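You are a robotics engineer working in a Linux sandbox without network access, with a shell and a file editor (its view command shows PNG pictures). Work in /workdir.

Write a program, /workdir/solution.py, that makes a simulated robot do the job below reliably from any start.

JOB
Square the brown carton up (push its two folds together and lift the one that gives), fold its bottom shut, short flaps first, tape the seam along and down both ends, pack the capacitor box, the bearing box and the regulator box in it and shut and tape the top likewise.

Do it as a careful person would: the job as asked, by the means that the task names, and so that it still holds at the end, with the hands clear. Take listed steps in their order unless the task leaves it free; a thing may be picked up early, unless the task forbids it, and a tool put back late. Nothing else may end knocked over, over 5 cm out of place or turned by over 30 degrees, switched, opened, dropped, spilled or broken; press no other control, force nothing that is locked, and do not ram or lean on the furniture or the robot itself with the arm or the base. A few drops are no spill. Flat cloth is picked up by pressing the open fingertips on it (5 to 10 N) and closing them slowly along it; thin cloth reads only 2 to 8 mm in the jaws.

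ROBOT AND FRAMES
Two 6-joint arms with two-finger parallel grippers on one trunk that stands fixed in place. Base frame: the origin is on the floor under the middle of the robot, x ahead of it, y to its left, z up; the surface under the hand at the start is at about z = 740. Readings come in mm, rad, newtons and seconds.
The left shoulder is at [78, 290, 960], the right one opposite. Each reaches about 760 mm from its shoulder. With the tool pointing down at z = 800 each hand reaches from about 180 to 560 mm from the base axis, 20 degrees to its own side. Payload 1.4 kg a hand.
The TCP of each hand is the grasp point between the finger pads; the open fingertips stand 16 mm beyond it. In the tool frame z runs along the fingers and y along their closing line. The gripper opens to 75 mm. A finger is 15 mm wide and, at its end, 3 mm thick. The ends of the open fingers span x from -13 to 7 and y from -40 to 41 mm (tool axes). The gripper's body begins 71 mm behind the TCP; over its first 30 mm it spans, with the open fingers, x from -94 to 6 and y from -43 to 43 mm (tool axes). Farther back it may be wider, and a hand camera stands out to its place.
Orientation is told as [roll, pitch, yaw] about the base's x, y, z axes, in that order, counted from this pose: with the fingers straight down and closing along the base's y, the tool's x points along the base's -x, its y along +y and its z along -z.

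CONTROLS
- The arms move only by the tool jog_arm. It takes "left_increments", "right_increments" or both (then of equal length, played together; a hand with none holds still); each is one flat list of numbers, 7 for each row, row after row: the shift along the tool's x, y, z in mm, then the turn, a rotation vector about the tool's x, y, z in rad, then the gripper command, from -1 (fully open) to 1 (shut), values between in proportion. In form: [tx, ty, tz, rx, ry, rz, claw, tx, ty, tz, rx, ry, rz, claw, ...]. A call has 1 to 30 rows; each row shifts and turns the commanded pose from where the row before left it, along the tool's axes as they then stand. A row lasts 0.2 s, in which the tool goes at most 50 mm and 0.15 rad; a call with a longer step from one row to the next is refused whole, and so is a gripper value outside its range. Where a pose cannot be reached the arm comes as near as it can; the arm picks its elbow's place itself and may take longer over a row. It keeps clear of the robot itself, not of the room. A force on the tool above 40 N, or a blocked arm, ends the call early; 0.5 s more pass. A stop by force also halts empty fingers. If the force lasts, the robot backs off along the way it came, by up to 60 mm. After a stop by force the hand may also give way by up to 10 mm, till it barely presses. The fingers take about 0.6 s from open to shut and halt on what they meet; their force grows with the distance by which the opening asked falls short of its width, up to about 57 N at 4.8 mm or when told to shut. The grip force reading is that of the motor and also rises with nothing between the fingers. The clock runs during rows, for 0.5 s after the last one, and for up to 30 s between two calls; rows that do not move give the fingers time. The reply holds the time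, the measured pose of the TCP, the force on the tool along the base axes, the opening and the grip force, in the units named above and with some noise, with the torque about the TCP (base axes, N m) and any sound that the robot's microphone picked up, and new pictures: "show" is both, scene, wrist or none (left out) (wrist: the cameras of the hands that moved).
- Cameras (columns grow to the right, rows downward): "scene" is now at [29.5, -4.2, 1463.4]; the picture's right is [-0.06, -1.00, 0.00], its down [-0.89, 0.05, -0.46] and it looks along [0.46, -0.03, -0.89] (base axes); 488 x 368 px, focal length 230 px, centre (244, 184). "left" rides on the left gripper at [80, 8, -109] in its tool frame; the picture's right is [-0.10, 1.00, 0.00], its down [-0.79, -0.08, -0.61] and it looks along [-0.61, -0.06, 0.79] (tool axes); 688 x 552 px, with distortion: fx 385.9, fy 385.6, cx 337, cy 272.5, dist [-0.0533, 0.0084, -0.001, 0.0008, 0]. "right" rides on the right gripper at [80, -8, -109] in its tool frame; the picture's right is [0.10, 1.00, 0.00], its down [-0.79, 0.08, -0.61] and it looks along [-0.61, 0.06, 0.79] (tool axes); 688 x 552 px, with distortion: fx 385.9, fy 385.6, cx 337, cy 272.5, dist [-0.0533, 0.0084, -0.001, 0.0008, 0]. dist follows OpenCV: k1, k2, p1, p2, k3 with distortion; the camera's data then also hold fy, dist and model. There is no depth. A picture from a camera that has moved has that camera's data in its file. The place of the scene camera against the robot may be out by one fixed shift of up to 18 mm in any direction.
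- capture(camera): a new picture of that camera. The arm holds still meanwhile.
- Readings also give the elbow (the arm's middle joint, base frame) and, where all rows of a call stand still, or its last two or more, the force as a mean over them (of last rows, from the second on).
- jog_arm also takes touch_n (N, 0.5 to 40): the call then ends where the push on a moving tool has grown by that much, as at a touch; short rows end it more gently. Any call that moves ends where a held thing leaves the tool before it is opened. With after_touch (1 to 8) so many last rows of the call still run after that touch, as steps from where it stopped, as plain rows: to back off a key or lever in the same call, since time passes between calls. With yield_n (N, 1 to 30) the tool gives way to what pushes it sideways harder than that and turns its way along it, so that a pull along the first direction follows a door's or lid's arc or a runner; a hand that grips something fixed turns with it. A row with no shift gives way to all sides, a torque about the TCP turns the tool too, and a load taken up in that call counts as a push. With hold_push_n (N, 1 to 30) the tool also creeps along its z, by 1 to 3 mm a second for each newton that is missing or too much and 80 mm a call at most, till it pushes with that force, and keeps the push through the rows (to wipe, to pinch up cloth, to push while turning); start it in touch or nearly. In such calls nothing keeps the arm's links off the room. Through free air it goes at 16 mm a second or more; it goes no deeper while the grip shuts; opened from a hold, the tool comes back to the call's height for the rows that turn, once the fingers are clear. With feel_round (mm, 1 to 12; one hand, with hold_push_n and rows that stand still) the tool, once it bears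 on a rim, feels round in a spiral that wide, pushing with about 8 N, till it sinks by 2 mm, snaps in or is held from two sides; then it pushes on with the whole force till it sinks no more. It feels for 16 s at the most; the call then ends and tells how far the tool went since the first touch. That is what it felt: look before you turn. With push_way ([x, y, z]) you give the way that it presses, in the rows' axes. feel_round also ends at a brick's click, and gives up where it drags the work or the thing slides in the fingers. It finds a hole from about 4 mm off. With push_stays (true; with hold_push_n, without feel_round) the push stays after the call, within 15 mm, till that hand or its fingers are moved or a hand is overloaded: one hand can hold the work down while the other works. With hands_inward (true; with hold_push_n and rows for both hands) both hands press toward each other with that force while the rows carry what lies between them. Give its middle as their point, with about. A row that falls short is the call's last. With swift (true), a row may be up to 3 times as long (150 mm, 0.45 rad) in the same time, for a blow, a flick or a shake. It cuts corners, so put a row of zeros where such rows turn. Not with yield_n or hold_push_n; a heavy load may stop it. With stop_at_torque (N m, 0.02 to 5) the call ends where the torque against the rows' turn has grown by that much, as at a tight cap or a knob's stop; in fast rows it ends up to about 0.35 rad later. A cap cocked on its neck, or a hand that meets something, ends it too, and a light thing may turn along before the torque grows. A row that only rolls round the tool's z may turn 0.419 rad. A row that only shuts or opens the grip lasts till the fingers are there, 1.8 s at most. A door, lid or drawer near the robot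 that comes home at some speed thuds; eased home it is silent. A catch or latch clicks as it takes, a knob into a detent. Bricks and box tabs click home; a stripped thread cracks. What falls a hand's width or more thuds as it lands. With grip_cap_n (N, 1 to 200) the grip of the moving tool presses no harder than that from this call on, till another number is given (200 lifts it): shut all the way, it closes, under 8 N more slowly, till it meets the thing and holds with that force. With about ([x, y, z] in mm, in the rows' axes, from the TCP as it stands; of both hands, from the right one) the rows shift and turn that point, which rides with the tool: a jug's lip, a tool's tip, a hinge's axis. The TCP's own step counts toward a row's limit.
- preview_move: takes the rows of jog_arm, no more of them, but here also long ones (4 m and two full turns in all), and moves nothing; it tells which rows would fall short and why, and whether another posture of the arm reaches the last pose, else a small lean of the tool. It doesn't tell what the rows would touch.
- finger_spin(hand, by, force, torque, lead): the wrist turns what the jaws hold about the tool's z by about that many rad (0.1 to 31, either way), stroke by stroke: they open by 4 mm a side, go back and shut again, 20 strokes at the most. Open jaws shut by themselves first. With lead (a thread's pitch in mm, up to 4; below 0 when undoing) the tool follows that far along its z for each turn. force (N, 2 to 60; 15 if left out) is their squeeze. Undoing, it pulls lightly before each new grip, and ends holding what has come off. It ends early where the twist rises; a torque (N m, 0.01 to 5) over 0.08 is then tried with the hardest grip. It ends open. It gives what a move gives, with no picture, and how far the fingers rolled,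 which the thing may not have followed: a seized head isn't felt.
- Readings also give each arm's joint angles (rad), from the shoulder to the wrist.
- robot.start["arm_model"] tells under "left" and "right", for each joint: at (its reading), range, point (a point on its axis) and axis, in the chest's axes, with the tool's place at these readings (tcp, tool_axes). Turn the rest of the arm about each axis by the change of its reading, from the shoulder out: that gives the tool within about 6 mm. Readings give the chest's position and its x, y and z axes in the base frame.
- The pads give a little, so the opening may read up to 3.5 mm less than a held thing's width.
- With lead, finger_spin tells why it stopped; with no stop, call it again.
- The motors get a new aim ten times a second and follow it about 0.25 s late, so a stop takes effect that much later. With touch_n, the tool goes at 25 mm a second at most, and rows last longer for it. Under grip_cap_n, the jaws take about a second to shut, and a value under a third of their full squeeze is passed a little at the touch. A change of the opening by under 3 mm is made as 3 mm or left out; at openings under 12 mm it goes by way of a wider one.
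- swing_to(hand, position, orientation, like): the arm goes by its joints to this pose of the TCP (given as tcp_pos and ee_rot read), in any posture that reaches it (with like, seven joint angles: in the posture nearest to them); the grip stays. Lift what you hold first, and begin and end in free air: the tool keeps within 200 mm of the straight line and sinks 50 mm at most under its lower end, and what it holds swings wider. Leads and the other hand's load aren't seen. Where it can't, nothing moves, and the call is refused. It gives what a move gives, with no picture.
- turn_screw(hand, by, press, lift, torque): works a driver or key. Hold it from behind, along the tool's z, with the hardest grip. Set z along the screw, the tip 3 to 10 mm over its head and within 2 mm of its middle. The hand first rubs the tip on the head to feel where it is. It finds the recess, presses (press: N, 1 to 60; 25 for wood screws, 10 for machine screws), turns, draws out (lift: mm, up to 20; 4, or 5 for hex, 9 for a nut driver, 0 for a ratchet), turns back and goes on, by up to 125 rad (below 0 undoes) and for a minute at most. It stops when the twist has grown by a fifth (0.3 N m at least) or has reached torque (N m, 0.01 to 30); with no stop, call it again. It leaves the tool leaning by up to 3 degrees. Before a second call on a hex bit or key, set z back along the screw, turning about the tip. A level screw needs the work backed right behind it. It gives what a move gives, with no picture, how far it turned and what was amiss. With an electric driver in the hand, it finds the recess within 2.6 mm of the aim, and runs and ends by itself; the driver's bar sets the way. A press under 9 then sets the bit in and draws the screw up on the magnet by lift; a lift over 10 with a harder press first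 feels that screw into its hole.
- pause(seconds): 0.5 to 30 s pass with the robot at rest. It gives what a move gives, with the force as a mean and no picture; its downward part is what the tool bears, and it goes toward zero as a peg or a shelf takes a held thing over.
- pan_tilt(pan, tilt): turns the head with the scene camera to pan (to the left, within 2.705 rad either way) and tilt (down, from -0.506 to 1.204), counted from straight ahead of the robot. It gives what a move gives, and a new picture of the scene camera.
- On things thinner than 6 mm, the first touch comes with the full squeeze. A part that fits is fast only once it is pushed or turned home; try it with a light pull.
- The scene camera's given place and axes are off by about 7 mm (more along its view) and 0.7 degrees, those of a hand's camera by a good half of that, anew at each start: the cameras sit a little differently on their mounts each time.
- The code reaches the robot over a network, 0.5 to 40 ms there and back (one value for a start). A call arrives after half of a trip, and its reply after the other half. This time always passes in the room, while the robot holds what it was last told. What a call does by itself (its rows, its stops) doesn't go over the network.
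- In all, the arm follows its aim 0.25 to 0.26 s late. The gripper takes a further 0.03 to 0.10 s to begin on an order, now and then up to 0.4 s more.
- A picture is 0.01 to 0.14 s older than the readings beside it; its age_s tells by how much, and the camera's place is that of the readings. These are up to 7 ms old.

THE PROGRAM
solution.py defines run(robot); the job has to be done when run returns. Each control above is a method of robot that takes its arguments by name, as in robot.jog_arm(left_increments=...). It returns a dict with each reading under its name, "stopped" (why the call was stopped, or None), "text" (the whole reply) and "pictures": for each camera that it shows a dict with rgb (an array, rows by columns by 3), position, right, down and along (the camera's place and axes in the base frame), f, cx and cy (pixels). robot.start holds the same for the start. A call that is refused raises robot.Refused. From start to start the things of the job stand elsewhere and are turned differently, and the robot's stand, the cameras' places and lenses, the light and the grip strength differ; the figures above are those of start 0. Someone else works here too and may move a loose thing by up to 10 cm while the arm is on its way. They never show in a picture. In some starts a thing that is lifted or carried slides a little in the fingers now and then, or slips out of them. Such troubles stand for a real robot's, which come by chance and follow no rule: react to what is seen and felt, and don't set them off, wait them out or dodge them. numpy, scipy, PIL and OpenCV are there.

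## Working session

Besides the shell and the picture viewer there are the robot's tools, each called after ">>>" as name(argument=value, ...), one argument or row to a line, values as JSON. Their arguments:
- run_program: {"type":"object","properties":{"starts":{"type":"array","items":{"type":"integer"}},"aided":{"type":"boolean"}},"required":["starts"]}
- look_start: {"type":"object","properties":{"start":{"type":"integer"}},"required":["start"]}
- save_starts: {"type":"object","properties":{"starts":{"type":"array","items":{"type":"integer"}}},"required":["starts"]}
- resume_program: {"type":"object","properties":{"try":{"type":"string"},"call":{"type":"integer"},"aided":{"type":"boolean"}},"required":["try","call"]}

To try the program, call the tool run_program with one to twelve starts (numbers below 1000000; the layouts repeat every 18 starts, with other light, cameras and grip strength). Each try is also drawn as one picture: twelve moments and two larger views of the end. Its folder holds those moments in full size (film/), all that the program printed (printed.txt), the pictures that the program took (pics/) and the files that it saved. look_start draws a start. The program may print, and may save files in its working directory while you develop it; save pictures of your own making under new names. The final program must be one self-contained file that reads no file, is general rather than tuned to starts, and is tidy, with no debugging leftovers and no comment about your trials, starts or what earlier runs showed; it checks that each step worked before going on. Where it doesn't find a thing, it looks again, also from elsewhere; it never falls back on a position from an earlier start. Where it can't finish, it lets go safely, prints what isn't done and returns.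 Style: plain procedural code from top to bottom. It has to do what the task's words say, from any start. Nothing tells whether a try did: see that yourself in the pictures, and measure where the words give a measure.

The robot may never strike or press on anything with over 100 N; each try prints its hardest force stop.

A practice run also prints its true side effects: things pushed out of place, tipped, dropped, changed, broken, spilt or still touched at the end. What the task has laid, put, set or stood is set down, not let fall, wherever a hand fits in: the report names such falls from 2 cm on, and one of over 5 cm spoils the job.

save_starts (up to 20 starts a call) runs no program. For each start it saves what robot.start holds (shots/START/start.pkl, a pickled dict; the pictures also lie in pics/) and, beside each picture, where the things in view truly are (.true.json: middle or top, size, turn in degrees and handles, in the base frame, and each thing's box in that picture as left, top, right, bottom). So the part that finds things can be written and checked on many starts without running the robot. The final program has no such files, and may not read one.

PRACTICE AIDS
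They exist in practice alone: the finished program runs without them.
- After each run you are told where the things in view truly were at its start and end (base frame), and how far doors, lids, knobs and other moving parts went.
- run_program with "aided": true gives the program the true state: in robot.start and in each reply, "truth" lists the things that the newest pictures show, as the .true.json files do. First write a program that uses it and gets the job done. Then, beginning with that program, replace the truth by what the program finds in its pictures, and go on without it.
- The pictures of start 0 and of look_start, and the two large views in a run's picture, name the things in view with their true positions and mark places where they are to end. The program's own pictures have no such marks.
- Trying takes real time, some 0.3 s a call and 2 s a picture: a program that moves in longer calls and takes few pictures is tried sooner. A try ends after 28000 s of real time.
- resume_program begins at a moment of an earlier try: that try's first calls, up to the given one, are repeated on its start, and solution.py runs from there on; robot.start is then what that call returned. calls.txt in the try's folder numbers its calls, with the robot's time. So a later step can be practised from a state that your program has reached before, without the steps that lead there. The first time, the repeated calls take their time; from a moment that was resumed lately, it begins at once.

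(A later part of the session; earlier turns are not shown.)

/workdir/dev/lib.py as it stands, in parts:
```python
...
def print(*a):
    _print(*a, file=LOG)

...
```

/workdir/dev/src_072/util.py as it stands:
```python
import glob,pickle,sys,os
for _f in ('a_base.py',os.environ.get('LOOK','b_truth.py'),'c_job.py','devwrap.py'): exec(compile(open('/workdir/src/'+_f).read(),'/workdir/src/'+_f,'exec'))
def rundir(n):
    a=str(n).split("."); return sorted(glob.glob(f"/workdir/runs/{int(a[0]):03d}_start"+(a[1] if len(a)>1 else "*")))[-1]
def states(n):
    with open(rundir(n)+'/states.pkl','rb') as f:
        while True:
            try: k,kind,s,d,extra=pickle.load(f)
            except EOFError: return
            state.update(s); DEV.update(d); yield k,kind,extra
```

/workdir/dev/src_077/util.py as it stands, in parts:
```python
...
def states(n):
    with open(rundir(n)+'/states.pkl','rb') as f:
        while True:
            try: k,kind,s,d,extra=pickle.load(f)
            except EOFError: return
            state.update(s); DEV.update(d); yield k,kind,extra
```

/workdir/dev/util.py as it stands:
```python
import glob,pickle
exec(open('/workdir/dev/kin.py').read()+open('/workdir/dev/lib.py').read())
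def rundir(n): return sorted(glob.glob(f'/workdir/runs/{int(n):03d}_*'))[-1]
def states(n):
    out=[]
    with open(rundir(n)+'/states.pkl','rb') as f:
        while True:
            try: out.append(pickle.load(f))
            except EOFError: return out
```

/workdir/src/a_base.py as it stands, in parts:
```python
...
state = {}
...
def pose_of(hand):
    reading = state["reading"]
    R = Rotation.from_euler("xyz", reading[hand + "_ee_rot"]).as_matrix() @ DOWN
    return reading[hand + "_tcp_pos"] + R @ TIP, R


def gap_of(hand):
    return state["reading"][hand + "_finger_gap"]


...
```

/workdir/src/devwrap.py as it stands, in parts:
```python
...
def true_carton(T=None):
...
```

```bash
cd /workdir/src; cat a_base.py
```

```text
"""Squares up a flat carton, shuts and tapes its bottom, packs three boxes and shuts and tapes its top.

Lengths are in mm, forces in N, moments in N m. A hand's pose is (fingertip position, tool axes).
"""
import itertools
import re
from functools import partial

import cv2
import numpy as np
from scipy.optimize import least_squares, minimize
from scipy.spatial.transform import Rotation

X, Y, Z = np.eye(3)
rad = np.radians
TABLE = 740.0

SIDE = {"left": 1.0, "right": -1.0}
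DOWN = np.diag([-1.0, 1.0, -1.0])
AHEAD = np.array([[0.0, 0, 1], [0, 1, 0], [-1, 0, 0]])
TIP = 16 * Z
JOINT_LOW = np.array([-2.583, -1.535, 0.035, -1.535, 0.035, -2.059])
JOINT_HIGH = np.array([3.019, 2.059, 3.054, 1.535, 3.106, 2.059])
JOINT_STIFFNESS = np.array([80.0, 80, 80, 10, 10, 10])
TRUNK = 870 * Z, 0, (316, 820, 23)
SHOULDER_PLATE = np.array([(165, 415, 882), (165, -415, 882), (-100, -415, 882), (-100, 415, 882)])

LENGTH, WIDTH, HEIGHT, FLAP, BOARD = 220.0, 150.0, 100.6, 76.8, 3.5
SHUT = dict.fromkeys(("near", "far", "left", "right"), 90.0)
KEPT_FOLD, LOCKING_FOLD = 0.52, 65.0
BOXES = {"capacitor box": (75, 36, 36), "regulator box": (70, 50, 45), "bearing box": (50, 40, 28)}
BOX_GRIP = 10
STOCK_EDGE = 262.0
HOLD_BACK, PUSH_RADIUS = 45.0, 62.0
WORK_PLACE = np.array([365, -20, TABLE])
TURNING_SITE = {"at": np.array([435, -70, TABLE]), "yaw": rad(-90)}
FAR_CREASE_SITE = {"at": np.array([420, -190, TABLE]), "yaw": rad(-83)}
TAPE_SITE = {"at": np.array([404, -260, TABLE]), "yaw": rad(-55)}
PACK_YAW = rad(-72)

GUN_HALF, GUN_WEIGHT = 29.0, 5.5
GUN_REST = np.array([385, -540, TABLE + GUN_HALF]), rad(30)
GUN_ROLLING_SITE = np.array([420, -500, TABLE + GUN_HALF]), rad(-29)
ROLLER, GUN_BALANCE = np.array([141.5, -50.5, 0]), np.array([10.0, -10, -3])
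GUN_HANDLE, GUN_HUB = np.array([-88.0, -17, 0]), np.array([33, 7.5, 0])
GUN_LIES = Rotation.from_euler("zx", ((0, 0), (6.4, 90), (0, 180), (-21, -90), (49, -90)), degrees=True).as_matrix()
GUN_GRASP = np.array([-42.0, -17, -20]), Rotation.from_euler("xy", (180, -20), degrees=True).as_matrix()

# Hue, its spread and the least saturation, with the table taken as white.
COLOURS = {"card": (31, 11, 0.22), "tape": (29, 10, 0.54), "red": (2, 14, 0.42), "capacitor box": (50, 11, 0.36),
           "bearing box": (218, 25, 0.28), "regulator box": (137, 35, 0.2)}

state = {}


# ---------------------------------------------------------------- geometry

def vec(*values):
    return np.array(values, float)


def unit(v):
    return v / np.linalg.norm(v)


def turn(rotation_vector):
    return cv2.Rodrigues(np.asarray(rotation_vector, float))[0]


def turn_between(a, b):
    return Rotation.from_matrix(a.T @ b).as_rotvec()


def blend(a, b, degrees):
    """Direction a, turned toward the direction b that is square to it."""
    return a * np.cos(rad(degrees)) + b * np.sin(rad(degrees))


def axes(z, x):
    z = unit(z)
    x = unit(x - z * (z @ x))
    return np.column_stack([x, np.cross(z, x), z])


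def shifted(pose, shift):
    return pose[0] + shift, pose[1]


def heading(R):
    return np.arctan2(R[1, 0], R[0, 0])


def wrapped(angle, period=2 * np.pi):
    return (angle + period / 2) % period - period / 2


# ---------------------------------------------------------------- the arms

def arm_chain(hand, q):
    """Place and axes of each link from the shoulder out, and last those of the fingertip."""
    side = SIDE[hand]
    turns = (-side * q[0] * Z, q[1] * Y, (q[2] - np.pi / 2) * Y, q[3] * Y,
             side * (q[4] - np.pi / 2) * Z, -side * q[5] * X)
    links = ((20, 0, 0), (0, 0, 264), (245, 0, 60), (74, 0, 0), (0, 0, 0), (182.3, 0, -44))
    p, R, chain = vec(60, 300 * side, 960), np.eye(3), []
    for joint, link in zip(turns, links):
        R = R @ turn(joint)
        chain.append((p, R))
        p = p + R @ link
    return chain + [(p, R @ AHEAD)]


def solve_arm(hand, pose):
    """Joint angles for a pose, and how far they are inside their ranges (below 0: out of reach)."""
    side = SIDE[hand]
    wrist = pose[0] - pose[1] @ (44, 0, 182.3) - (60, 300 * side, 960)
    azimuth = np.arctan2(wrist[1], wrist[0])
    M = turn(-azimuth * Z) @ pose[1] @ AHEAD.T
    yaw = np.arcsin(np.clip(M[1, 0], -1, 1))
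    pitch = np.arctan2(-M[2, 0], M[0, 0])
    roll = np.arctan2(-M[1, 2], M[1, 1])
    out = np.hypot(wrist[0], wrist[1]) - 20 - 74 * np.cos(pitch)
    up = wrist[2] + 74 * np.sin(pitch)
    upper, fore, span = 264.0, np.hypot(245, 60), np.hypot(out, up)
    bend = np.arccos(np.clip((span ** 2 - upper ** 2 - fore ** 2) / (2 * upper * fore), -1, 1))
    shoulder = np.arctan2(out, up) - np.arctan2(fore * np.sin(bend), upper + fore * np.cos(bend))
    elbow = bend + np.arctan2(60, 245)
    q = vec(-side * azimuth, shoulder, elbow, pitch - shoulder - elbow + np.pi / 2,
            np.pi / 2 + side * yaw, -side * roll)
    return q, min((q - JOINT_LOW).min(), (JOINT_HIGH - q).min(), (upper + fore - span) / 100)


def reachable(hand, pose, margin=0.08):
    return solve_arm(hand, pose)[1] > margin and clearance(hand_spheres(hand, pose, 75), *TRUNK) > 150 * margin


def leaned_into_reach(hand, pose, force=0 * Z):
    """The pose with the tool leaned outward, or inward, as little as lets the hand exert the force there."""
    across = unit(np.cross(pose[0] - (60, 300 * SIDE[hand], 0), Z))
    for margin, degrees in itertools.product((0.12, 0.02), sorted(range(-60, 61, 2), key=abs)):
        leaned = pose[0], turn(rad(degrees) * across) @ pose[1]
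        if reachable(hand, leaned, margin) and solve_arm(hand, loaded(hand, leaned, force))[1] > margin - 0.08:
            return leaned
    raise RuntimeError(f"the {hand} hand cannot reach {pose[0].round()}")


def within_ranges(hand, pose):
    """The pose, or the nearest one to it where a joint would just pass its end."""
    q, margin = solve_arm(hand, pose)
    require(margin > -0.2, f"the {hand} hand cannot reach {pose[0].round()}")
    return pose if margin > 0.01 else arm_chain(hand, np.clip(q, JOINT_LOW + 0.01, JOINT_HIGH - 0.01))[-1]


def loaded(hand, pose, force, at=None, moment=(0, 0, 0)):
    """The aim at which the soft joints hold the pose while exerting a force and a moment."""
    q = solve_arm(hand, pose)[0]
    at = pose[0] if at is None else at
    side = SIDE[hand]
    torques = [(R @ axis) @ (np.cross(at - p, force) / 1000 + moment)
               for (p, R), axis in zip(arm_chain(hand, q), (-side * Z, Y, Y, Y, side * Z, -side * X))]
    return arm_chain(hand, q + torques / JOINT_STIFFNESS)[-1]


def hand_spheres(hand, pose, opening):
    """Rows of x, y, z and radius that fill the fingers, the gripper's body and its camera."""
    y = 8 * SIDE[hand]
    parts = [np.linspace((-44, 0, -182, 31), (-44, 0, -121, 31), 3),
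             np.linspace((0, y, -131, 7), (75, y, -131, 7), 7), [(86, y, -133, 17)]]
    parts += [np.linspace((-79, row, -102, 16), (-9, row, -102, 16), 4) for row in (-28, 0, 28)]
    for finger, t in itertools.product((-1, 1), np.linspace(0, 1, 9)):
        r = 2 + 11 * t
        rest = finger * (opening / 2 + r), -2 - 75 * t, r
        parts.append(np.linspace((7 - r - 15 * t, *rest), (r - 13 - 65 * t, *rest), 4))
    spheres = np.vstack(parts)
    return np.c_[pose[0] + spheres[:, :3] @ pose[1].T, spheres[:, 3]]


def arm_spheres(hand, q, opening):
    _, (shoulder, _), (elbow, fore), (pitch, link), (wrist, _), _, pose = arm_chain(hand, q)
    knee = elbow + fore @ (50, 0, 58)
    links = ((shoulder, elbow, 42, 7), (elbow, knee, 50, 3), (knee, pitch, 38, 7),
             (pitch, wrist, 33, 3), (wrist, wrist + 60 * link[:, 2], 33, 3))
    return np.vstack([np.linspace((*a, r), (*b, r), n) for a, b, r, n in links]
                     + [hand_spheres(hand, pose, opening)])


def clearance(spheres, place, yaw, size):
    """The least distance of the spheres from a block that stands at a place."""
    local = (spheres[:, :3] - place - size[2] / 2 * Z) @ turn(yaw * Z)
    return (np.linalg.norm(np.maximum(np.abs(local) - np.divide(size, 2), 0), axis=1) - spheres[:, 3]).min()


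# ---------------------------------------------------------------- moving

def ask(control, **arguments):
    try:
        reply = getattr(state["robot"], control)(**arguments)
    except state["robot"].Refused as refusal:
        raise RuntimeError(f"a call was refused ({refusal})") from refusal
    state["reading"].update({name: value for name, value in reply.items() if name != "pictures"})
    return reply


def pose_of(hand):
    reading = state["reading"]
    R = Rotation.from_euler("xyz", reading[hand + "_ee_rot"]).as_matrix() @ DOWN
    return reading[hand + "_tcp_pos"] + R @ TIP, R


def gap_of(hand):
    return state["reading"][hand + "_finger_gap"]


def cut_into_rows(paths, step, spin):
    """For each hand the pose at the end of each row; the hands pass their n-th poses together."""
    rows = {hand: [state["aim"][hand]] for hand in paths}
    for i in range(max(map(len, paths.values()))):
        legs = {}
        for hand, path in paths.items():
            (p, R), goal = rows[hand][-1], within_ranges(hand, path[min(i, len(path) - 1)])
            legs[hand] = p, R, goal[0] - p, turn_between(R, goal[1])
        count = 1 + int(max(max(np.linalg.norm(way) / step, np.linalg.norm(twist) / spin)
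                            for _, _, way, twist in legs.values()))
        for hand, (p, R, way, twist) in legs.items():
            rows[hand] += [(p + way * t, R @ turn(twist * t)) for t in np.arange(1, count + 1) / count]
    return {hand: [within_ranges(hand, pose) for pose in poses[1:]] for hand, poses in rows.items()}


def increments(hand, poses):
    numbers = []
    for (p, R), (to, Q) in zip([state["aim"][hand]] + poses, poses):
        numbers += [*R.T @ (to - Q @ TIP - p + R @ TIP), *turn_between(R, Q), 1 - state["opening"][hand] / 37.5]
    return [float(number) for number in numbers]


def move(paths, step=45.0, spin=0.145, opening=None, **options):
    """Takes each named hand through its list of poses. Returns what was heard on the way."""
    if opening is not None:
        state["opening"].update(dict.fromkeys(paths, opening))
        state["holding"] -= set(paths)
    rows = cut_into_rows(paths, step, spin)
    heard = ""
    while any(rows.values()):
        reply = ask("jog_arm", **{hand + "_increments": increments(hand, rows[hand][:30]) for hand in rows}, **options)
        heard += " ".join(line for line in reply["text"].split("\n") if "heard" in line)
        stopped, short = reply["stopped"], "out of reach" in reply["text"]
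        done = int(re.search(r"row (\d+)", stopped or reply["text"])[1]) if stopped or short else 30
        for hand in rows:
            state["aim"][hand] = pose_of(hand) if stopped else rows[hand][:done][-1]
        state["astray"].update(SIDE if stopped or short else ())
        require(not short or "short by 0.0 mm" in reply["text"], "a move fell short")
        require(not stopped or "left the tool" in stopped, f"a move was stopped ({stopped})")
        lost = {hand for hand in state["holding"] if gap_of(hand) < 1}
        state["holding"] -= lost
        require(lost.isdisjoint(rows), "what was held slipped out of the fingers")
        rows = cut_into_rows({hand: poses[done - bool(stopped):] for hand, poses in rows.items()}, step, spin)
    return heard


def restore_aim(hand):
    """A move that falls short leaves the robot's commanded pose off the program's aim; this sets it there again."""
    if hand in state["astray"]:
        tip, R = state["aim"][hand]
        ask("swing_to", hand=hand, position=(tip - R @ TIP).tolist(),
            orientation=Rotation.from_matrix(R @ DOWN).as_euler("xyz").tolist())
        state["astray"].remove(hand)


def route(hand, *goals):
    """Poses through free air from the present aim by way of the goals, with all joints turning evenly."""
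    path, q = [], solve_arm(hand, state["aim"][hand])[0]
    for goal in goals:
        end = solve_arm(hand, within_ranges(hand, goal))[0]
        probe = [arm_chain(hand, angles)[-1] for angles in np.linspace(q, end, 9)]
        count = 1 + int(8 * max(max(np.linalg.norm(b[0] - a[0]) / 43, np.linalg.norm(turn_between(a[1], b[1])) / 0.139)
                                for a, b in zip(probe, probe[1:])))
        path += [arm_chain(hand, angles)[-1] for angles in np.linspace(q, end, count + 1)[1:]]
        q = end
    return path


def settle(hand, pose, tolerance=2.5):
    """Makes up for the joints' friction until the hand reads the pose, or something is in its way."""
    limit = 20
    while tolerance < np.linalg.norm(pose[0] - pose_of(hand)[0]) < limit:
        error = pose[0] - pose_of(hand)[0]
        move({hand: [shifted(state["aim"][hand], error)]})
        limit = 0.8 * np.linalg.norm(error)


def grip(hand, opening, **options):
    move({hand: [state["aim"][hand]]}, opening=opening, **options)
    return gap_of(hand)


def take_hold(hand, thing, width, force=200):
    require(abs(grip(hand, 0, grip_cap_n=force) - width) < min(0.75 * width, 8), f"the {thing} was missed")
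    state["holding"].add(hand)


def raised(hand, azimuth, reach):
    swing = turn(rad(azimuth) * Z)
    return leaned_into_reach(hand, (vec(60, 300 * SIDE[hand], 1000) + reach * swing @ X, swing @ turn(-0.3 * Y) @ DOWN))


def aside(hand):
    """A pose beside the work, out of the head camera's way."""
    return raised(hand, 20 if hand == "left" else -55, 275)


def step_aside(*hands):
    move({hand: route(hand, aside(hand)) for hand in hands})
    for hand in hands:
        restore_aim(hand)


def require(condition, failure):
    if not condition:
        raise RuntimeError(failure)
```

```bash
cd /workdir/src; ./rl 086.48 183 191; ./rl 086.57 180 187; ./rl 086.59 200 208;  ./rl 086.59 246 256
```

```text
 188 [155 -58 -10 0 0] [-3 -3 -2] [401 -274] r [153 6 -54] -9 t [147 4 -47]
 189 [120 -58 -10 -4 0] [-3 -4 -4] rip [393 -263] r [129 5 -55] -9 t [126 4 -48]
 190 [121 -40 -10 -6 0] [-3 -2 -4] [363 -223] r [127 -0 -39] -18 t [125 -1 -31]
 184 [155 -58 -10 0 0] [-0 -2 -2] [408 -264] r [156 6 -54] -10 t [158 7 -52]
 185 [120 -58 -10 -4 0] [-0 -3 -5] rip [408 -263] r [122 4 -54] -10 t [126 5 -52]
 186 [121 -40 -10 -6 0] [-0 -1 -2] [386 -231] r [120 -2 -43] -17 t [126 1 -42]
 205 [155 -58 -10 0 0] [-2 -3 -0] [422 -251] r [165 2 -57] -10 t [151 5 -57]
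 206 [120 -58 -10 -4 0] [-2 -3 -4] rip [421 -251] r [135 -2 -52] -9 t [126 0 -52]
 207 [121 -40 -10 -6 0] [-2 -2 -7] rip [397 -216] r [132 -10 -35] -17 t [126 -8 -31]
 250 [155 -58 -10 0 0] [-3 -2 -1] [405 -249] r [166 1 -56] -10 t [151 6 -55]
 251 [120 -58 -10 -4 0] [-3 -2 -3] [405 -249] r [135 -2 -54] -8 t [125 1 -53]
 252 [121 -40 -10 -6 0] [-3 -2 -5] rip [405 -249] r [131 -3 -37] -10 t [126 0 -34]
 253 [121 -18 -6 -2 0] [-3 -2 -3] [405 -249] r [136 -2 -21] -5 t [127 -1 -22]
 254 [121 -12 -4 -2 0] [-3 -3 -4] [405 -249] r [137 0 -10] -3 t [126 2 -13]
 255 [119 -6 -4 -2 0] [-3 -3 -1] [405 -249] r [137 -0 -9] -3 t [128 2 -12]
 256 [117 0 -4 -2 0] [-3 -4 -0] [405 -249] r [137 -2 -1] -3 t [127 -1 -5]
```

```bash
cd /workdir/src; cat /tmp/a2.py; cat util.py; python3 /tmp/a2.py 86.57 181-186;  python3 /tmp/a2.py 86.59 247-253; ../l 086.57 | grep -n 'pressed'; ../l 086.59 | grep pressed
```

```text
exec(open('/workdir/src/util.py').read())
a,b=map(int,sys.argv[2].split('-'))
prev=None
for k,kind,extra in states(sys.argv[1]):
    if prev and a<=prev[0]<=b:
        P=prev[1]
        print(prev[0],*[f"{h} {(P[h][0]-state['aim'][h][0]).round()} {np.degrees(turn_between(state['aim'][h][1],P[h][1])).round()} m{solve_arm(h,P[h])[1]:.2f}" for h in SIDE])
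    prev=k,{h:pose_of(h) for h in SIDE}
import glob,pickle,sys,os
for _f in ('a_base.py',os.environ.get('LOOK','b_look.py'),'c_job.py','devwrap.py'): exec(compile(open('/workdir/src/'+_f).read(),'/workdir/src/'+_f,'exec'))
def rundir(n):
    a=str(n).split("."); return sorted(glob.glob(f"/workdir/runs/{int(a[0]):03d}_start"+(a[1] if len(a)>1 else "*")))[-1]
def states(n):
    with open(rundir(n)+'/states.pkl','rb') as f:
        while True:
            try: k,kind,s,d,extra=pickle.load(f)
            except EOFError: return
            state.update(s); DEV.update(d); yield k,kind,extra
181 left [ 39. -64. 109.] [  1. -21.  -1.] m0.47 right [ -8.   1. -31.] [0. 4. 6.] m0.53
182 left [ 39. -64. 109.] [  1. -21.  -1.] m0.47 right [ -3.  -3. -23.] [1. 3. 4.] m0.41
183 left [ 39. -64. 109.] [  1. -21.  -1.] m0.47 right [ -3.  -3. -23.] [1. 3. 4.] m0.41
184 left [ 43. -68. 112.] [  1. -23.  -1.] m0.49 right [ -5.  -2. -32.] [-0.  3.  5.] m0.51
185 left [ 36. -57. 104.] [  1. -20.  -1.] m0.47 right [ 13. -27. -15.] [ 5.  1. -5.] m0.54
186 left [ 32. -53.  98.] [  1. -18.  -1.] m0.48 right [ 15. -30. -25.] [ 7.  2. -5.] m0.52
247 left [ 28. -52.  99.] [  1. -18.  -1.] m0.38 right [ -8.  -2. -25.] [0. 4. 5.] m0.53
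248 left [ 28. -52.  99.] [  1. -18.  -1.] m0.39 right [ -1.  -6. -24.] [1. 3. 4.] m0.44
249 left [ 28. -52.  99.] [  1. -18.  -1.] m0.39 right [ -1.  -6. -24.] [1. 3. 4.] m0.44
250 left [ 32. -58. 102.] [  1. -19.  -1.] m0.39 right [ -1.  -6. -32.] [1. 3. 5.] m0.42
251 left [ 24. -45.  95.] [  1. -16.  -1.] m0.40 right [ 17. -35. -16.] [ 7.  1. -7.] m0.43
252 left [ 17. -36.  90.] [  1. -13.  -0.] m0.40 right [ 26. -45. -12.] [ 10.   1. -13.] m0.43
253 left [ 27. -51.  98.] [  1. -17.  -1.] m0.40 right [ 10. -23. -24.] [ 4.  3. -1.] m0.47
25: 181 pressed [5.8 -0.2 5.5] | w=87 bb=90 bf=88 bl=95 br=90 [408 -264 866] yaw -54
35: 226 pressed [7.2 -1.2 4.8] | w=87 bb=90 bf=87 bl=95 br=90 [402 -261 866] yaw -53
46: 273 pressed [5.1 -2.1 4.9] | w=87 bb=90 bf=87 bl=95 br=90 [403 -260 866] yaw -53
 202 pressed [-3.2 -1.8 0.7] | w=87 bb=90 bf=90 bl=100 br=98 [422 -251 866] yaw -54
 247 pressed [-5.5 -2.8 -0.3] | w=87 bb=90 bf=90 bl=100 br=98 [405 -249 866] yaw -54
 509 pressed [-8.2 -5.2 -0.4] | w=87 br=95 tb=90 tf=90 tl=97 tr=95 [423 -251 792] yaw -54
```

```bash
cd /workdir/src; cat > /tmp/a3.py <<'E'
exec(open('/workdir/src/util.py').read())
a,b=map(int,sys.argv[2].split('-'))
prev=None
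for k,kind,extra in states(sys.argv[1]):
    if a<=k<=b and kind=='jog_arm':
        c,C,th=true_carton()
        B = np.array([C[:, 0], np.cross(Z, C[:, 0]), Z])
        r=state['reading']
        print(k,'carton',c.round(),'left tip',pose_of('left')[0].round(),'rel',(B@(pose_of('left')[0]-c)).round(),'FL',(B@r['left_ft_force']).round(1),'FR',(B@r['right_ft_force']).round(1), 'gap',gap_of('left'))
E
python3 /tmp/a3.py 86.57 177-187; echo;  python3 /tmp/a3.py 86.59 200-208; echo; python3 /tmp/a3.py 86.59 245-258; echo; python3 /tmp/a3.py 86.48 183-190
```

```text
177 carton [ 408. -264.  866.] left tip [ 388. -234.  991.] rel [-36.   1. 125.] FL [ 3.4 -0.1  2.2] FR [ 1.7 -0.  -4.2] gap 74.9
178 carton [ 408. -264.  866.] left tip [ 387. -233.  953.] rel [-37.   1.  87.] FL [-0.6 -0.5  2.2] FR [ 2.7 -0.3 -3.2] gap 74.9
179 carton [ 408. -264.  866.] left tip [ 389. -232.  947.] rel [-37.   3.  81.] FL [4.4 0.3 5.4] FR [ 3.4 -0.  -4.4] gap 65.9
180 carton [ 408. -264.  866.] left tip [ 389. -233.  937.] rel [-36.   3.  71.] FL [ 3.8 -0.5  6.9] FR [ 3.1 -1.1 -4.5] gap 58.2
181 carton [ 408. -264.  866.] left tip [ 390. -237.  923.] rel [-32.   1.  56.] FL [ 1.3 -0.2 12.9] FR [ 1.8  0.8 -4.7] gap 50.2
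182 carton [ 408. -264.  866.] left tip [ 391. -237.  923.] rel [-32.   2.  56.] FL [ 0.7 -0.2 13.1] FR [-7.1 -1.3 -7.9] gap 50.2
184 carton [ 408. -264.  866.] left tip [ 390. -235.  922.] rel [-34.   2.  56.] FL [ 2.5 -0.2 14.5] FR [ 3.6  0.5 -2.8] gap 50.2
185 carton [ 408. -263.  866.] left tip [ 392. -238.  923.] rel [-30.   2.  56.] FL [-1.4 -0.9 11.6] FR [ 7.1  1.2 -3.1] gap 50.2
186 carton [ 386. -231.  866.] left tip [ 395. -242.  923.] rel [14.  1. 57.] FL [ 0.6 -0.3 10.3] FR [ 2.4 -0.6 -5.6] gap 50.2
187 carton [ 386. -231.  866.] left tip [ 395. -242.  923.] rel [14.  1. 57.] FL [-0.1 -0.2 10.8] FR [-5.3 -1.7 -6.3] gap 50.2

200 carton [ 422. -251.  866.] left tip [ 392. -226.  959.] rel [-38. -10.  92.] FL [ 2.3 -0.6  5.7] FR [ 3.2 -0.1 -5.3] gap 66.1
201 carton [ 422. -251.  866.] left tip [ 391. -226.  946.] rel [-38. -10.  80.] FL [-4.6  1.   6.7] FR [ 2.4  0.4 -4.8] gap 58.3
202 carton [ 422. -251.  866.] left tip [ 391. -227.  932.] rel [-38. -11.  65.] FL [ 0.   1.2 13.7] FR [ 2.6  0.7 -4.9] gap 50.3
203 carton [ 422. -251.  866.] left tip [ 392. -228.  932.] rel [-36. -10.  66.] FL [ 0.2 -0.3 13. ] FR [-7.3 -2.  -8.3] gap 50.3
205 carton [ 422. -251.  866.] left tip [ 391. -229.  932.] rel [-36. -11.  65.] FL [ 0.8 -0.5 14.1] FR [ 2.4  1.8 -3.4] gap 50.3
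206 carton [ 421. -251.  866.] left tip [ 395. -234.  932.] rel [-29. -11.  66.] FL [-3.   0.2 10.6] FR [ 8.2 -0.2 -2.8] gap 50.3
207 carton [ 397. -216.  866.] left tip [ 397. -237.  933.] rel [ 17. -12.  66.] FL [-3.   0.5 10.4] FR [ 1.7 -1.1 -5.1] gap 50.3
208 carton [ 397. -216.  866.] left tip [ 397. -237.  933.] rel [ 17. -12.  66.] FL [-2.3  0.3 10.2] FR [-5.3 -1.5 -6.8] gap 50.3

245 carton [ 405. -250.  866.] left tip [ 379. -224.  952.] rel [-36.  -6.  86.] FL [1.3 0.4 3.6] FR [ 0.1 -0.2 -3.8] gap 66.1
246 carton [ 405. -250.  866.] left tip [ 379. -224.  945.] rel [-36.  -6.  79.] FL [ 4.4 -0.5  7.3] FR [ 0.3  0.  -4.1] gap 57.8
247 carton [ 405. -249.  866.] left tip [ 377. -223.  932.] rel [-37.  -7.  65.] FL [ 1.5 -0.6 15.1] FR [ 1.  -0.5 -3.7] gap 49.3
248 carton [ 405. -249.  866.] left tip [ 377. -223.  932.] rel [-38.  -7.  65.] FL [-1.8 -1.4 16. ] FR [-2.5 -1.  -4.5] gap 49.3
250 carton [ 405. -249.  866.] left tip [ 376. -223.  931.] rel [-38.  -8.  65.] FL [-1.4  0.4 13.1] FR [ 7.3  1.4 -3.1] gap 49.4
251 carton [ 405. -249.  866.] left tip [ 378. -224.  933.] rel [-37.  -7.  66.] FL [-2.7 -1.6 14.9] FR [ 7.9 -0.8 -3.9] gap 49.4
252 carton [ 405. -249.  866.] left tip [ 378. -224.  933.] rel [-36.  -7.  66.] FL [-5.7  0.7 12.3] FR [ 2.9 -0.5 -5.7] gap 49.4
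253 carton [ 405. -249.  866.] left tip [ 377. -223.  932.] rel [-37.  -8.  65.] FL [-1.2  0.4 13.7] FR [ 7.   0.8 -2.8] gap 49.4
254 carton [ 405. -249.  866.] left tip [ 377. -223.  932.] rel [-37.  -8.  65.] FL [-1.4 -0.7 15.9] FR [ 5.5  0.5 -3. ] gap 49.4
255 carton [ 405. -249.  866.] left tip [ 377. -223.  932.] rel [-37.  -8.  65.] FL [-1.7 -0.9 15.7] FR [ 2.2  0.3 -6.8] gap 49.4
256 carton [ 405. -249.  866.] left tip [ 377. -223.  932.] rel [-37.  -8.  65.] FL [-0.8 -0.3 16. ] FR [ 3.4 -0.2 -5.9] gap 49.4
257 carton [ 405. -249.  866.] left tip [ 377. -223.  932.] rel [-37.  -8.  65.] FL [-2.3 -0.8 15.8] FR [ 1.4  0.4 -5.4] gap 49.4
258 carton [ 405. -249.  866.] left tip [ 377. -223.  932.] rel [-37.  -8.  65.] FL [-1.7 -0.8 14.8] FR [ 1.5 -0.3 -3.6] gap 49.7

183 carton [ 400. -274.  866.] left tip [ 382. -234.  941.] rel [-42.   8.  74.] FL [ 2.5 -1.9  6. ] FR [ 3.1  0.7 -3.5] gap 65.1
184 carton [ 401. -274.  866.] left tip [ 383. -234.  930.] rel [-42.   8.  64.] FL [1.8 0.8 7.8] FR [ 4.4  0.2 -4.9] gap 58.2
185 carton [ 401. -274.  866.] left tip [ 385. -235.  914.] rel [-40.   9.  47.] FL [ 1.9 -0.1 12.2] FR [ 3.8 -0.6 -4. ] gap 50.1
186 carton [ 401. -274.  866.] left tip [ 386. -235.  913.] rel [-40.  10.  47.] FL [ 0.4  0.4 13.5] FR [-3.  -0.2 -6.8] gap 50.1
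188 carton [ 401. -274.  866.] left tip [ 386. -235.  912.] rel [-40.  10.  46.] FL [-0.9 -0.2 12.9] FR [ 6.6  1.  -2.6] gap 50.1
189 carton [ 393. -263.  866.] left tip [ 388. -236.  913.] rel [-24.  12.  47.] FL [-0.8 -0.6 10.5] FR [ 6.9  0.  -3.6] gap 50.1
190 carton [ 363. -223.  866.] left tip [ 391. -241.  914.] rel [31. 12. 47.] FL [-3.1 -1.2 10.7] FR [ 1.5 -0.9 -4.6] gap 50.1
```

```bash
cd /workdir/src; ./rl 086.54 265 327 | cut -c1-110; ./rl 086.51 247 261| cut -c1-110;  ./rl 086.51 588 604| cut -c1-110
```

```text
 269 [155 -58 -10 0 0] [-1 -2 -2] [396 -261] r [163 12 -54] -10 t [158 6 -44]
 270 [120 -58 -10 -4 0] [-1 -3 -4] rip [396 -261] r [128 11 -55] -10 t [126 4 -46]
 271 [121 -40 -10 -6 0] [-1 -3 1] rip [396 -261] r [123 8 -46] -11 t [126 -0 -40]
 272 [121 -40 -10 -6 0] [-1 -3 1] rip [396 -261] r [123 8 -39] -11 t [126 -0 -32]
 273 [121 -18 -6 -2 0] [-1 -2 -1] rip [396 -261] r [128 8 -15] -5 t [126 1 -6]
 274 [121 -12 -4 -2 0] [-1 -3 -6] [396 -261] r [124 12 -4] -3 t [121 4 4]
 275 [121 -12 -4 -2 0] [-1 -5 -10] [396 -261] r [125 13 -5] -3 t [122 6 4]
 276 [121 -12 -4 -2 0] [-1 -7 -12] [396 -261] r [128 14 -9] -2 t [123 8 1]
 277 [119 -6 -4 -2 0] [-1 -8 -9] [396 -261] r [128 13 -9] -2 t [126 6 0]
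 278 [117 0 -4 -2 0] [-1 -8 -6] [396 -261] r [123 10 -4] -3 t [119 4 6]
 279 [115 6 -4 -2 0] [-1 -8 -4] [396 -261] r [112 7 4] -4 t [110 -0 13]
 280 [113 12 -4 -2 0] [-1 -5 0] [396 -261] r [90 -1 6] -8 t [86 -5 16]
 281 [113 12 -4 -2 0] [-1 -3 -2] [396 -261] r [90 4 17] -8 t [87 -2 26]
 282 [99 13 -3 0 6] [-1 5 -2] [396 -261] r [99 -2 4] -4 t [93 -7 14]
 283 [99 13 -3 0 6] [-1 9 -2] [396 -261] r [97 3 4] -4 t [91 -1 14]
 284 [99 13 -3 0 6] [-1 10 -2] [397 -261] r [95 7 4] -4 t [90 3 13]
 285 [86 13 -3 0 6] [-1 10 -2] [397 -261] r [86 10 3] -4 t [79 5 13]
 286 [70 3 -1 -1 7] [-1 6 -2] rip [397 -260] r [62 18 2] -2 t [55 13 13]
 287 [35 3 0 -1 10] [-1 3 -2] [397 -260] r [34 18 1] -1 t [26 15 12]
 291 [0 3 4 -1 7] [-1 2 -2] snap, rip [396 -261] r [-8 13 2] 2 t [-17 10 13]
 292 [-30 3 9 -1 7] [-1 2 -2] rip [396 -261] r [-39 11 2] 7 t [-51 10 13]
 293 [-52 3 14 -0 7] [-1 2 -2] rip [396 -261] r [-55 8 3] 13 t [-71 11 13]
 294 [-58 3 28 0 7] [-1 -0 -2] [396 -261] r [-57 13 8] 28 t [-76 13 13]
 295 [-63 3 41 0 7] [-1 -4 -2] [396 -261] r [-61 15 14] 41 t [-81 14 14]
 296 [-63 3 41 0 7] [-1 -8 -2] [396 -261] r [-62 15 14] 41 t [-82 14 13]
 297 [-63 3 41 0 7] [-1 -11 -2] [396 -261] r [-64 14 14] 40 t [-85 14 13]
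 298 [-68 3 54 0 7] [-1 -15 -2] [396 -261] r [-74 15 20] 52 t [-94 13 13]
 299 [-68 3 54 0 7] [-1 -18 -2] [395 -261] r [-75 14 20] 53 t [-93 11 15]
 301 [-99 20 54 0 8] [-1 -10 -2] rip [395 -261] r [-82 -4 22] 53 t [-102 -6 13]
 302 [-99 20 54 0 8] [-1 -3 -2] rip [395 -261] r [-80 -3 21] 53 t [-101 -5 13]
 303 [-99 20 54 0 8] [-1 1 -2] rip [395 -261] r [-77 1 21] 54 t [-97 -2 14]
 304 [-100 20 54 0 8] [-1 4 -2] [395 -261] r [-77 3 21] 54 t [-97 -1 13]
 305 [-102 20 54 0 8] [-1 6 -2] [395 -261] r [-77 4 21] 54 t [-97 1 14]
 306 [-108 20 54 0 5] [-1 6 -2] [395 -261] r [-81 7 22] 55 t [-99 3 13]
 307 [-116 20 54 0 5] [-1 2 -2] [395 -261] r [-98 13 19] 53 t [-118 11 9]
 308 [-116 20 54 0 5] [-1 -4 -2] [395 -261] r [-111 15 5] 50 t [-134 13 -4]
 309 [-116 20 54 0 5] [-1 -7 -2] [395 -261] r [-114 11 2] 50 t [-137 8 -8]
 310 [-135 -9 60 0 0] [1 -4 -5] [395 -261] r [-115 3 -4] 59 t [-135 1 -17]
 311 [-136 -9 60 3 0] [1 -0 -10] rip [395 -262] r [-105 -4 -1] 62 t [-126 -5 -17]
 312 [-136 -9 60 3 0] [1 3 -11] rip [395 -261] r [-105 -1 -7] 61 t [-126 -2 -23]
 313 [-125 -11 60 7 0] [1 3 -10] rip [396 -262] r [-101 6 -12] 60 t [-126 4 -29]
 314 [-121 -24 60 7 0] [1 2 -9] rip [396 -262] r [-101 11 -24] 59 t [-125 11 -40]
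 315 [-121 -38 60 7 0] [1 1 -9] [396 -262] r [-101 11 -37] 59 t [-126 11 -53]
 316 [-123 -43 44 4 0] [1 7 -10] snap [451 -249] r [-114 -12 -41] 45 t [-136 -1 -50]
 317 [-123 -43 44 4 0] [1 12 -10] snap [452 -249] r [-114 -8 -42] 44 t [-136 4 -52]
 318 [-123 -43 44 4 0] [1 14 -8] snap [452 -249] r [-113 -3 -44] 44 t [-136 8 -53]
 319 [-158 50 25 0 0] [-0 1 -8] [452 -249] r [-152 47 51] 23 t [-177 60 53]
 320 [-158 50 25 0 0] [0 -7 -9] [452 -249] r [-158 41 53] 23 t [-184 54 56]
 321 [-158 50 25 0 0] [1 -10 -12] [452 -249] r [-162 35 55] 23 t [-186 48 57]
 249 [155 -58 -10 0 0] [-0 -0 -7] [380 -270] r [158 8 -48] -9 t [149 -0 -34]
 250 [155 -58 -10 0 0] [-1 -1 -9] [380 -270] r [159 8 -54] -9 t [149 2 -41]
 251 [120 -58 -10 -4 0] [-1 -1 -5] [381 -270] r [130 5 -62] -9 t [126 -3 -49]
 252 [121 -40 -10 -6 0] [-1 -0 -3] [382 -269] r [125 3 -43] -10 t [126 -2 -30]
 253 [121 -18 -6 -2 0] [-1 -0 -2] [376 -265] r [133 18 -24] -6 t [128 11 -13]
 254 [121 -12 -4 -2 0] [-1 -1 -5] [376 -265] r [132 21 -12] -4 t [125 11 -0]
 255 [119 -6 -4 -2 0] [-1 -1 -5] [376 -265] r [129 20 -8] -4 t [124 10 2]
 256 [117 0 -4 -2 0] [-1 -1 -5] [377 -265] r [111 15 -3] -7 t [105 4 9]
 257 [115 6 -4 -2 0] [-1 -1 -1] [377 -265] r [110 14 -2] -7 t [105 4 9]
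 258 [115 6 -4 -2 0] [-1 0 1] [377 -265] r [110 13 0] -7 t [105 4 11]
 259 [113 12 -4 -2 0] [-1 1 2] [377 -265] r [111 13 7] -6 t [107 3 18]
 260 [111 18 -4 -2 0] [-1 2 3] [377 -265] r [98 12 13] -8 t [92 2 26]
 590 [155 -58 -10 0 0] [2 -3 -6] [397 -265] r [154 11 -53] -10 t [150 5 -43]
 591 [155 -58 -10 0 0] [2 -4 -8] [397 -265] r [158 8 -58] -10 t [153 2 -48]
 592 [120 -58 -10 -4 0] [2 -3 -5] rip [397 -265] r [126 6 -66] -10 t [126 -4 -56]
 593 [121 -40 -10 -6 0] [2 -3 1] snap, rip [397 -265] r [122 4 -50] -11 t [127 -2 -40]
 594 [121 -40 -10 -6 0] [2 -2 2] snap, riprip [397 -265] r [122 5 -45] -11 t [128 -2 -37]
 595 [121 -18 -6 -2 0] [2 -3 -2] rip [397 -265] r [128 8 -16] -6 t [128 -1 -8]
 596 [121 -18 -6 -2 0] [2 -4 -3] rip [397 -265] r [128 8 -19] -5 t [126 0 -10]
 597 [121 -12 -4 -2 0] [2 -4 -4] [397 -265] r [129 8 -14] -3 t [127 -0 -6]
 598 [119 -6 -4 -2 0] [2 -5 -5] [397 -265] r [128 8 -8] -3 t [125 -0 1]
 599 [117 0 -4 -2 0] [2 -5 -7] [397 -265] r [117 7 -0] -4 t [116 -1 8]
 600 [115 6 -4 -2 0] [2 -4 -4] [397 -265] r [101 4 -1] -7 t [99 -6 8]
 601 [99 -1 -3 0 6] [2 -2 -4] [397 -265] r [106 3 -6] -3 t [99 -5 4]
 602 [86 -1 -3 0 6] [2 -1 -4] [397 -265] r [106 5 -5] -1 t [100 -6 5]
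 603 [70 -2 -1 -1 7] [2 -1 -4] [397 -265] r [107 5 -4] 3 t [102 -3 6]
```

```bash
cd /workdir/src; python3 /tmp/a3.py 86.54 289-291; python3 /tmp/a3.py 86.54 308-317; echo; python3 /tmp/a3.py 86.51 246-255; echo; python3 /tmp/a3.py 86.51 587-596; echo; python3 /tmp/a3.py 86.61 298-310
```

```text
289 carton [ 396. -261.  866.] left tip [ 408. -173.  952.] rel [-64.  62.  86.] FL [-0.1  0.3  0.6] FR [2.8 2.5 5.2] gap 0.0
290 carton [ 396. -261.  866.] left tip [ 407. -171.  917.] rel [-66.  62.  51.] FL [ 0.7  0.1 13.1] FR [2.6 0.8 6.8] gap 0.0
291 carton [ 396. -261.  866.] left tip [ 407. -171.  917.] rel [-66.  62.  51.] FL [-3.  -1.  12.5] FR [2.7 0.6 3.7] gap 0.0
308 carton [ 395. -261.  866.] left tip [ 406. -172.  917.] rel [-66.  61.  51.] FL [-3.3 -0.9 13. ] FR [ 0.6 -0.5 -4.2] gap 0.0
309 carton [ 395. -261.  866.] left tip [ 406. -172.  917.] rel [-66.  61.  51.] FL [-1.7 -1.2 12.3] FR [ 0.   2.2 -3.9] gap 0.0
310 carton [ 395. -261.  866.] left tip [ 406. -172.  917.] rel [-66.  61.  51.] FL [-1.2 -1.1 12.2] FR [ 0.5 -0.3 -2.9] gap 0.0
311 carton [ 395. -262.  866.] left tip [ 404. -172.  917.] rel [-67.  60.  51.] FL [ 0.3  0.3 12.6] FR [-2.4 -1.7 -2.4] gap 0.0
312 carton [ 395. -261.  866.] left tip [ 404. -172.  917.] rel [-67.  60.  51.] FL [ 1.2  0.1 13.4] FR [-1.7 -1.3 -2.4] gap 0.0
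313 carton [ 396. -262.  866.] left tip [ 404. -171.  917.] rel [-68.  61.  51.] FL [ 5.4  0.6 12.4] FR [-7.5  1.3 -3.9] gap 0.0
314 carton [ 396. -262.  866.] left tip [ 404. -171.  917.] rel [-68.  61.  51.] FL [ 4.5  0.  12.6] FR [-7.8 -1.2 -1.5] gap 0.0
315 carton [ 396. -262.  866.] left tip [ 404. -171.  917.] rel [-68.  61.  51.] FL [ 4.  -0.6 12.5] FR [-6.7  0.9 -1.4] gap 0.0
316 carton [ 451. -249.  866.] left tip [ 411. -168.  917.] rel [-72.  54.  50.] FL [ 0.6  1.9 12.3] FR [-2.1 -0.3 -5.3] gap 0.0
317 carton [ 452. -249.  866.] left tip [ 411. -167.  917.] rel [-72.  54.  50.] FL [ 0.5  0.4 13. ] FR [-3.8 -3.2 -4.5] gap 0.0

246 carton [ 380. -270.  866.] left tip [ 384. -210.  928.] rel [-46.  39.  62.] FL [-0.8 -0.3 15.7] FR [-0.1 -0.6 -3.9] gap 49.8
247 carton [ 380. -270.  866.] left tip [ 384. -210.  928.] rel [-46.  39.  62.] FL [-1.9  0.1 15.9] FR [-6.7 -0.7 -7.7] gap 49.8
249 carton [ 380. -270.  866.] left tip [ 384. -209.  928.] rel [-47.  40.  61.] FL [-1.3 -0.6 16.6] FR [ 2.1  0.8 -2.8] gap 49.9
250 carton [ 380. -270.  866.] left tip [ 383. -209.  928.] rel [-47.  39.  61.] FL [-2.1 -0.5 16. ] FR [ 0.2  0.1 -2.3] gap 49.9
251 carton [ 381. -270.  866.] left tip [ 385. -209.  928.] rel [-46.  40.  61.] FL [-6.5  0.5 15.1] FR [ 2.5  0.3 -4.3] gap 49.8
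252 carton [ 382. -269.  867.] left tip [ 388. -208.  928.] rel [-45.  41.  61.] FL [-5.4 -0.2 17.1] FR [ 2.3  0.2 -6.1] gap 49.9
253 carton [ 376. -265.  871.] left tip [ 391. -207.  927.] rel [-42.  43.  56.] FL [-1.9 -0.4 15.5] FR [ 4.6 -0.3 -4.5] gap 50.0
254 carton [ 376. -265.  871.] left tip [ 390. -207.  927.] rel [-42.  42.  56.] FL [-4.  -0.2 12.6] FR [ 6.6  1.1 -1.1] gap 49.9
255 carton [ 376. -265.  870.] left tip [ 390. -207.  927.] rel [-42.  42.  57.] FL [-4.7  0.  14.1] FR [ 3.4 -0.1 -2.7] gap 49.9

587 carton [ 397. -265.  795.] left tip [ 387. -205.  865.] rel [-53.  30.  70.] FL [-3.1  0.1 19.7] FR [ 1.7  0.  -3.5] gap 51.4
588 carton [ 397. -265.  795.] left tip [ 387. -205.  865.] rel [-53.  30.  70.] FL [-4.  -0.7 18.4] FR [-5.9  0.1 -6.6] gap 51.3
590 carton [ 397. -265.  795.] left tip [ 386. -205.  864.] rel [-53.  29.  69.] FL [-3.2  0.4 17.8] FR [-6.4 -0.5 -4.2] gap 51.3
591 carton [ 397. -265.  795.] left tip [ 386. -205.  864.] rel [-53.  29.  69.] FL [-2.8 -0.9 18.1] FR [-4.1 -1.1 -4. ] gap 51.3
592 carton [ 397. -265.  795.] left tip [ 388. -204.  865.] rel [-52.  31.  70.] FL [-8.4 -0.4 17. ] FR [ 8.1  0.2 -4.8] gap 51.3
593 carton [ 397. -265.  795.] left tip [ 390. -204.  865.] rel [-52.  32.  70.] FL [-8.4 -0.1 17.1] FR [ 5.5  0.3 -6.2] gap 51.4
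594 carton [ 397. -265.  795.] left tip [ 390. -204.  865.] rel [-52.  32.  70.] FL [-8.4 -0.2 16.4] FR [ 6.6 -0.1 -5.2] gap 51.3
595 carton [ 397. -265.  795.] left tip [ 389. -204.  864.] rel [-52.  32.  69.] FL [-4.2  0.2 18.5] FR [ 6.4  0.8 -3.4] gap 51.3
596 carton [ 397. -265.  795.] left tip [ 389. -204.  864.] rel [-52.  32.  69.] FL [-4.5 -0.8 18.7] FR [ 5.7 -0.7 -3.7] gap 51.3

298 carton [ 407. -254.  866.] left tip [ 412. -179.  922.] rel [-58.  49.  55.] FL [ 1.1  0.8 14.2] FR [ 2.1 -1.  -1. ] gap 0.0
299 carton [ 407. -254.  866.] left tip [ 412. -179.  922.] rel [-58.  49.  55.] FL [ 2.   1.  12.9] FR [ 2.5 -1.5  0. ] gap 0.0
300 carton [ 407. -254.  866.] left tip [ 412. -179.  922.] rel [-58.  49.  55.] FL [ 1.4  0.9 14. ] FR [ 3.5 -1.6 -1.5] gap 0.0
301 carton [ 407. -254.  866.] left tip [ 412. -179.  922.] rel [-58.  49.  55.] FL [ 1.6 -0.9 13.9] FR [ 1.4 -0.  -4.7] gap 0.0
302 carton [ 407. -254.  866.] left tip [ 412. -179.  922.] rel [-58.  49.  55.] FL [ 2.1 -0.5 14. ] FR [-0.4 -0.4 -2.1] gap 0.0
303 carton [ 407. -255.  866.] left tip [ 411. -179.  922.] rel [-59.  48.  55.] FL [ 1.6  1.2 14.2] FR [-1.5  1.1 -1.8] gap 0.0
304 carton [ 407. -255.  866.] left tip [ 411. -179.  922.] rel [-59.  48.  55.] FL [ 3.9  0.7 14.2] FR [-2.1 -1.  -3.3] gap 0.0
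305 carton [ 407. -255.  866.] left tip [ 411. -179.  922.] rel [-59.  48.  55.] FL [ 3.7 -0.2 13.7] FR [-1.  -1.2 -2.1] gap 0.0
306 carton [ 407. -255.  866.] left tip [ 410. -178.  921.] rel [-60.  48.  55.] FL [ 3.2 -0.9 11.6] FR [-10.2   0.1  -2.7] gap 0.0
307 carton [ 407. -255.  866.] left tip [ 410. -178.  921.] rel [-60.  48.  55.] FL [ 2.8 -1.2 12.2] FR [-9.   1.  -5.4] gap 0.0
308 carton [ 407. -255.  866.] left tip [ 410. -178.  921.] rel [-60.  48.  55.] FL [ 2.2 -0.6 12.2] FR [-8.1 -0.2 -4. ] gap 0.0
309 carton [ 407. -254.  866.] left tip [ 410. -178.  921.] rel [-60.  48.  55.] FL [ 2.5 -1.5 13.4] FR [-7.   0.1 -2.3] gap 0.0
310 carton [ 407. -255.  866.] left tip [ 411. -178.  922.] rel [-60.  49.  55.] FL [ 5.5  0.  13.3] FR [-6.6 -0.2 -5.2] gap 0.0
```

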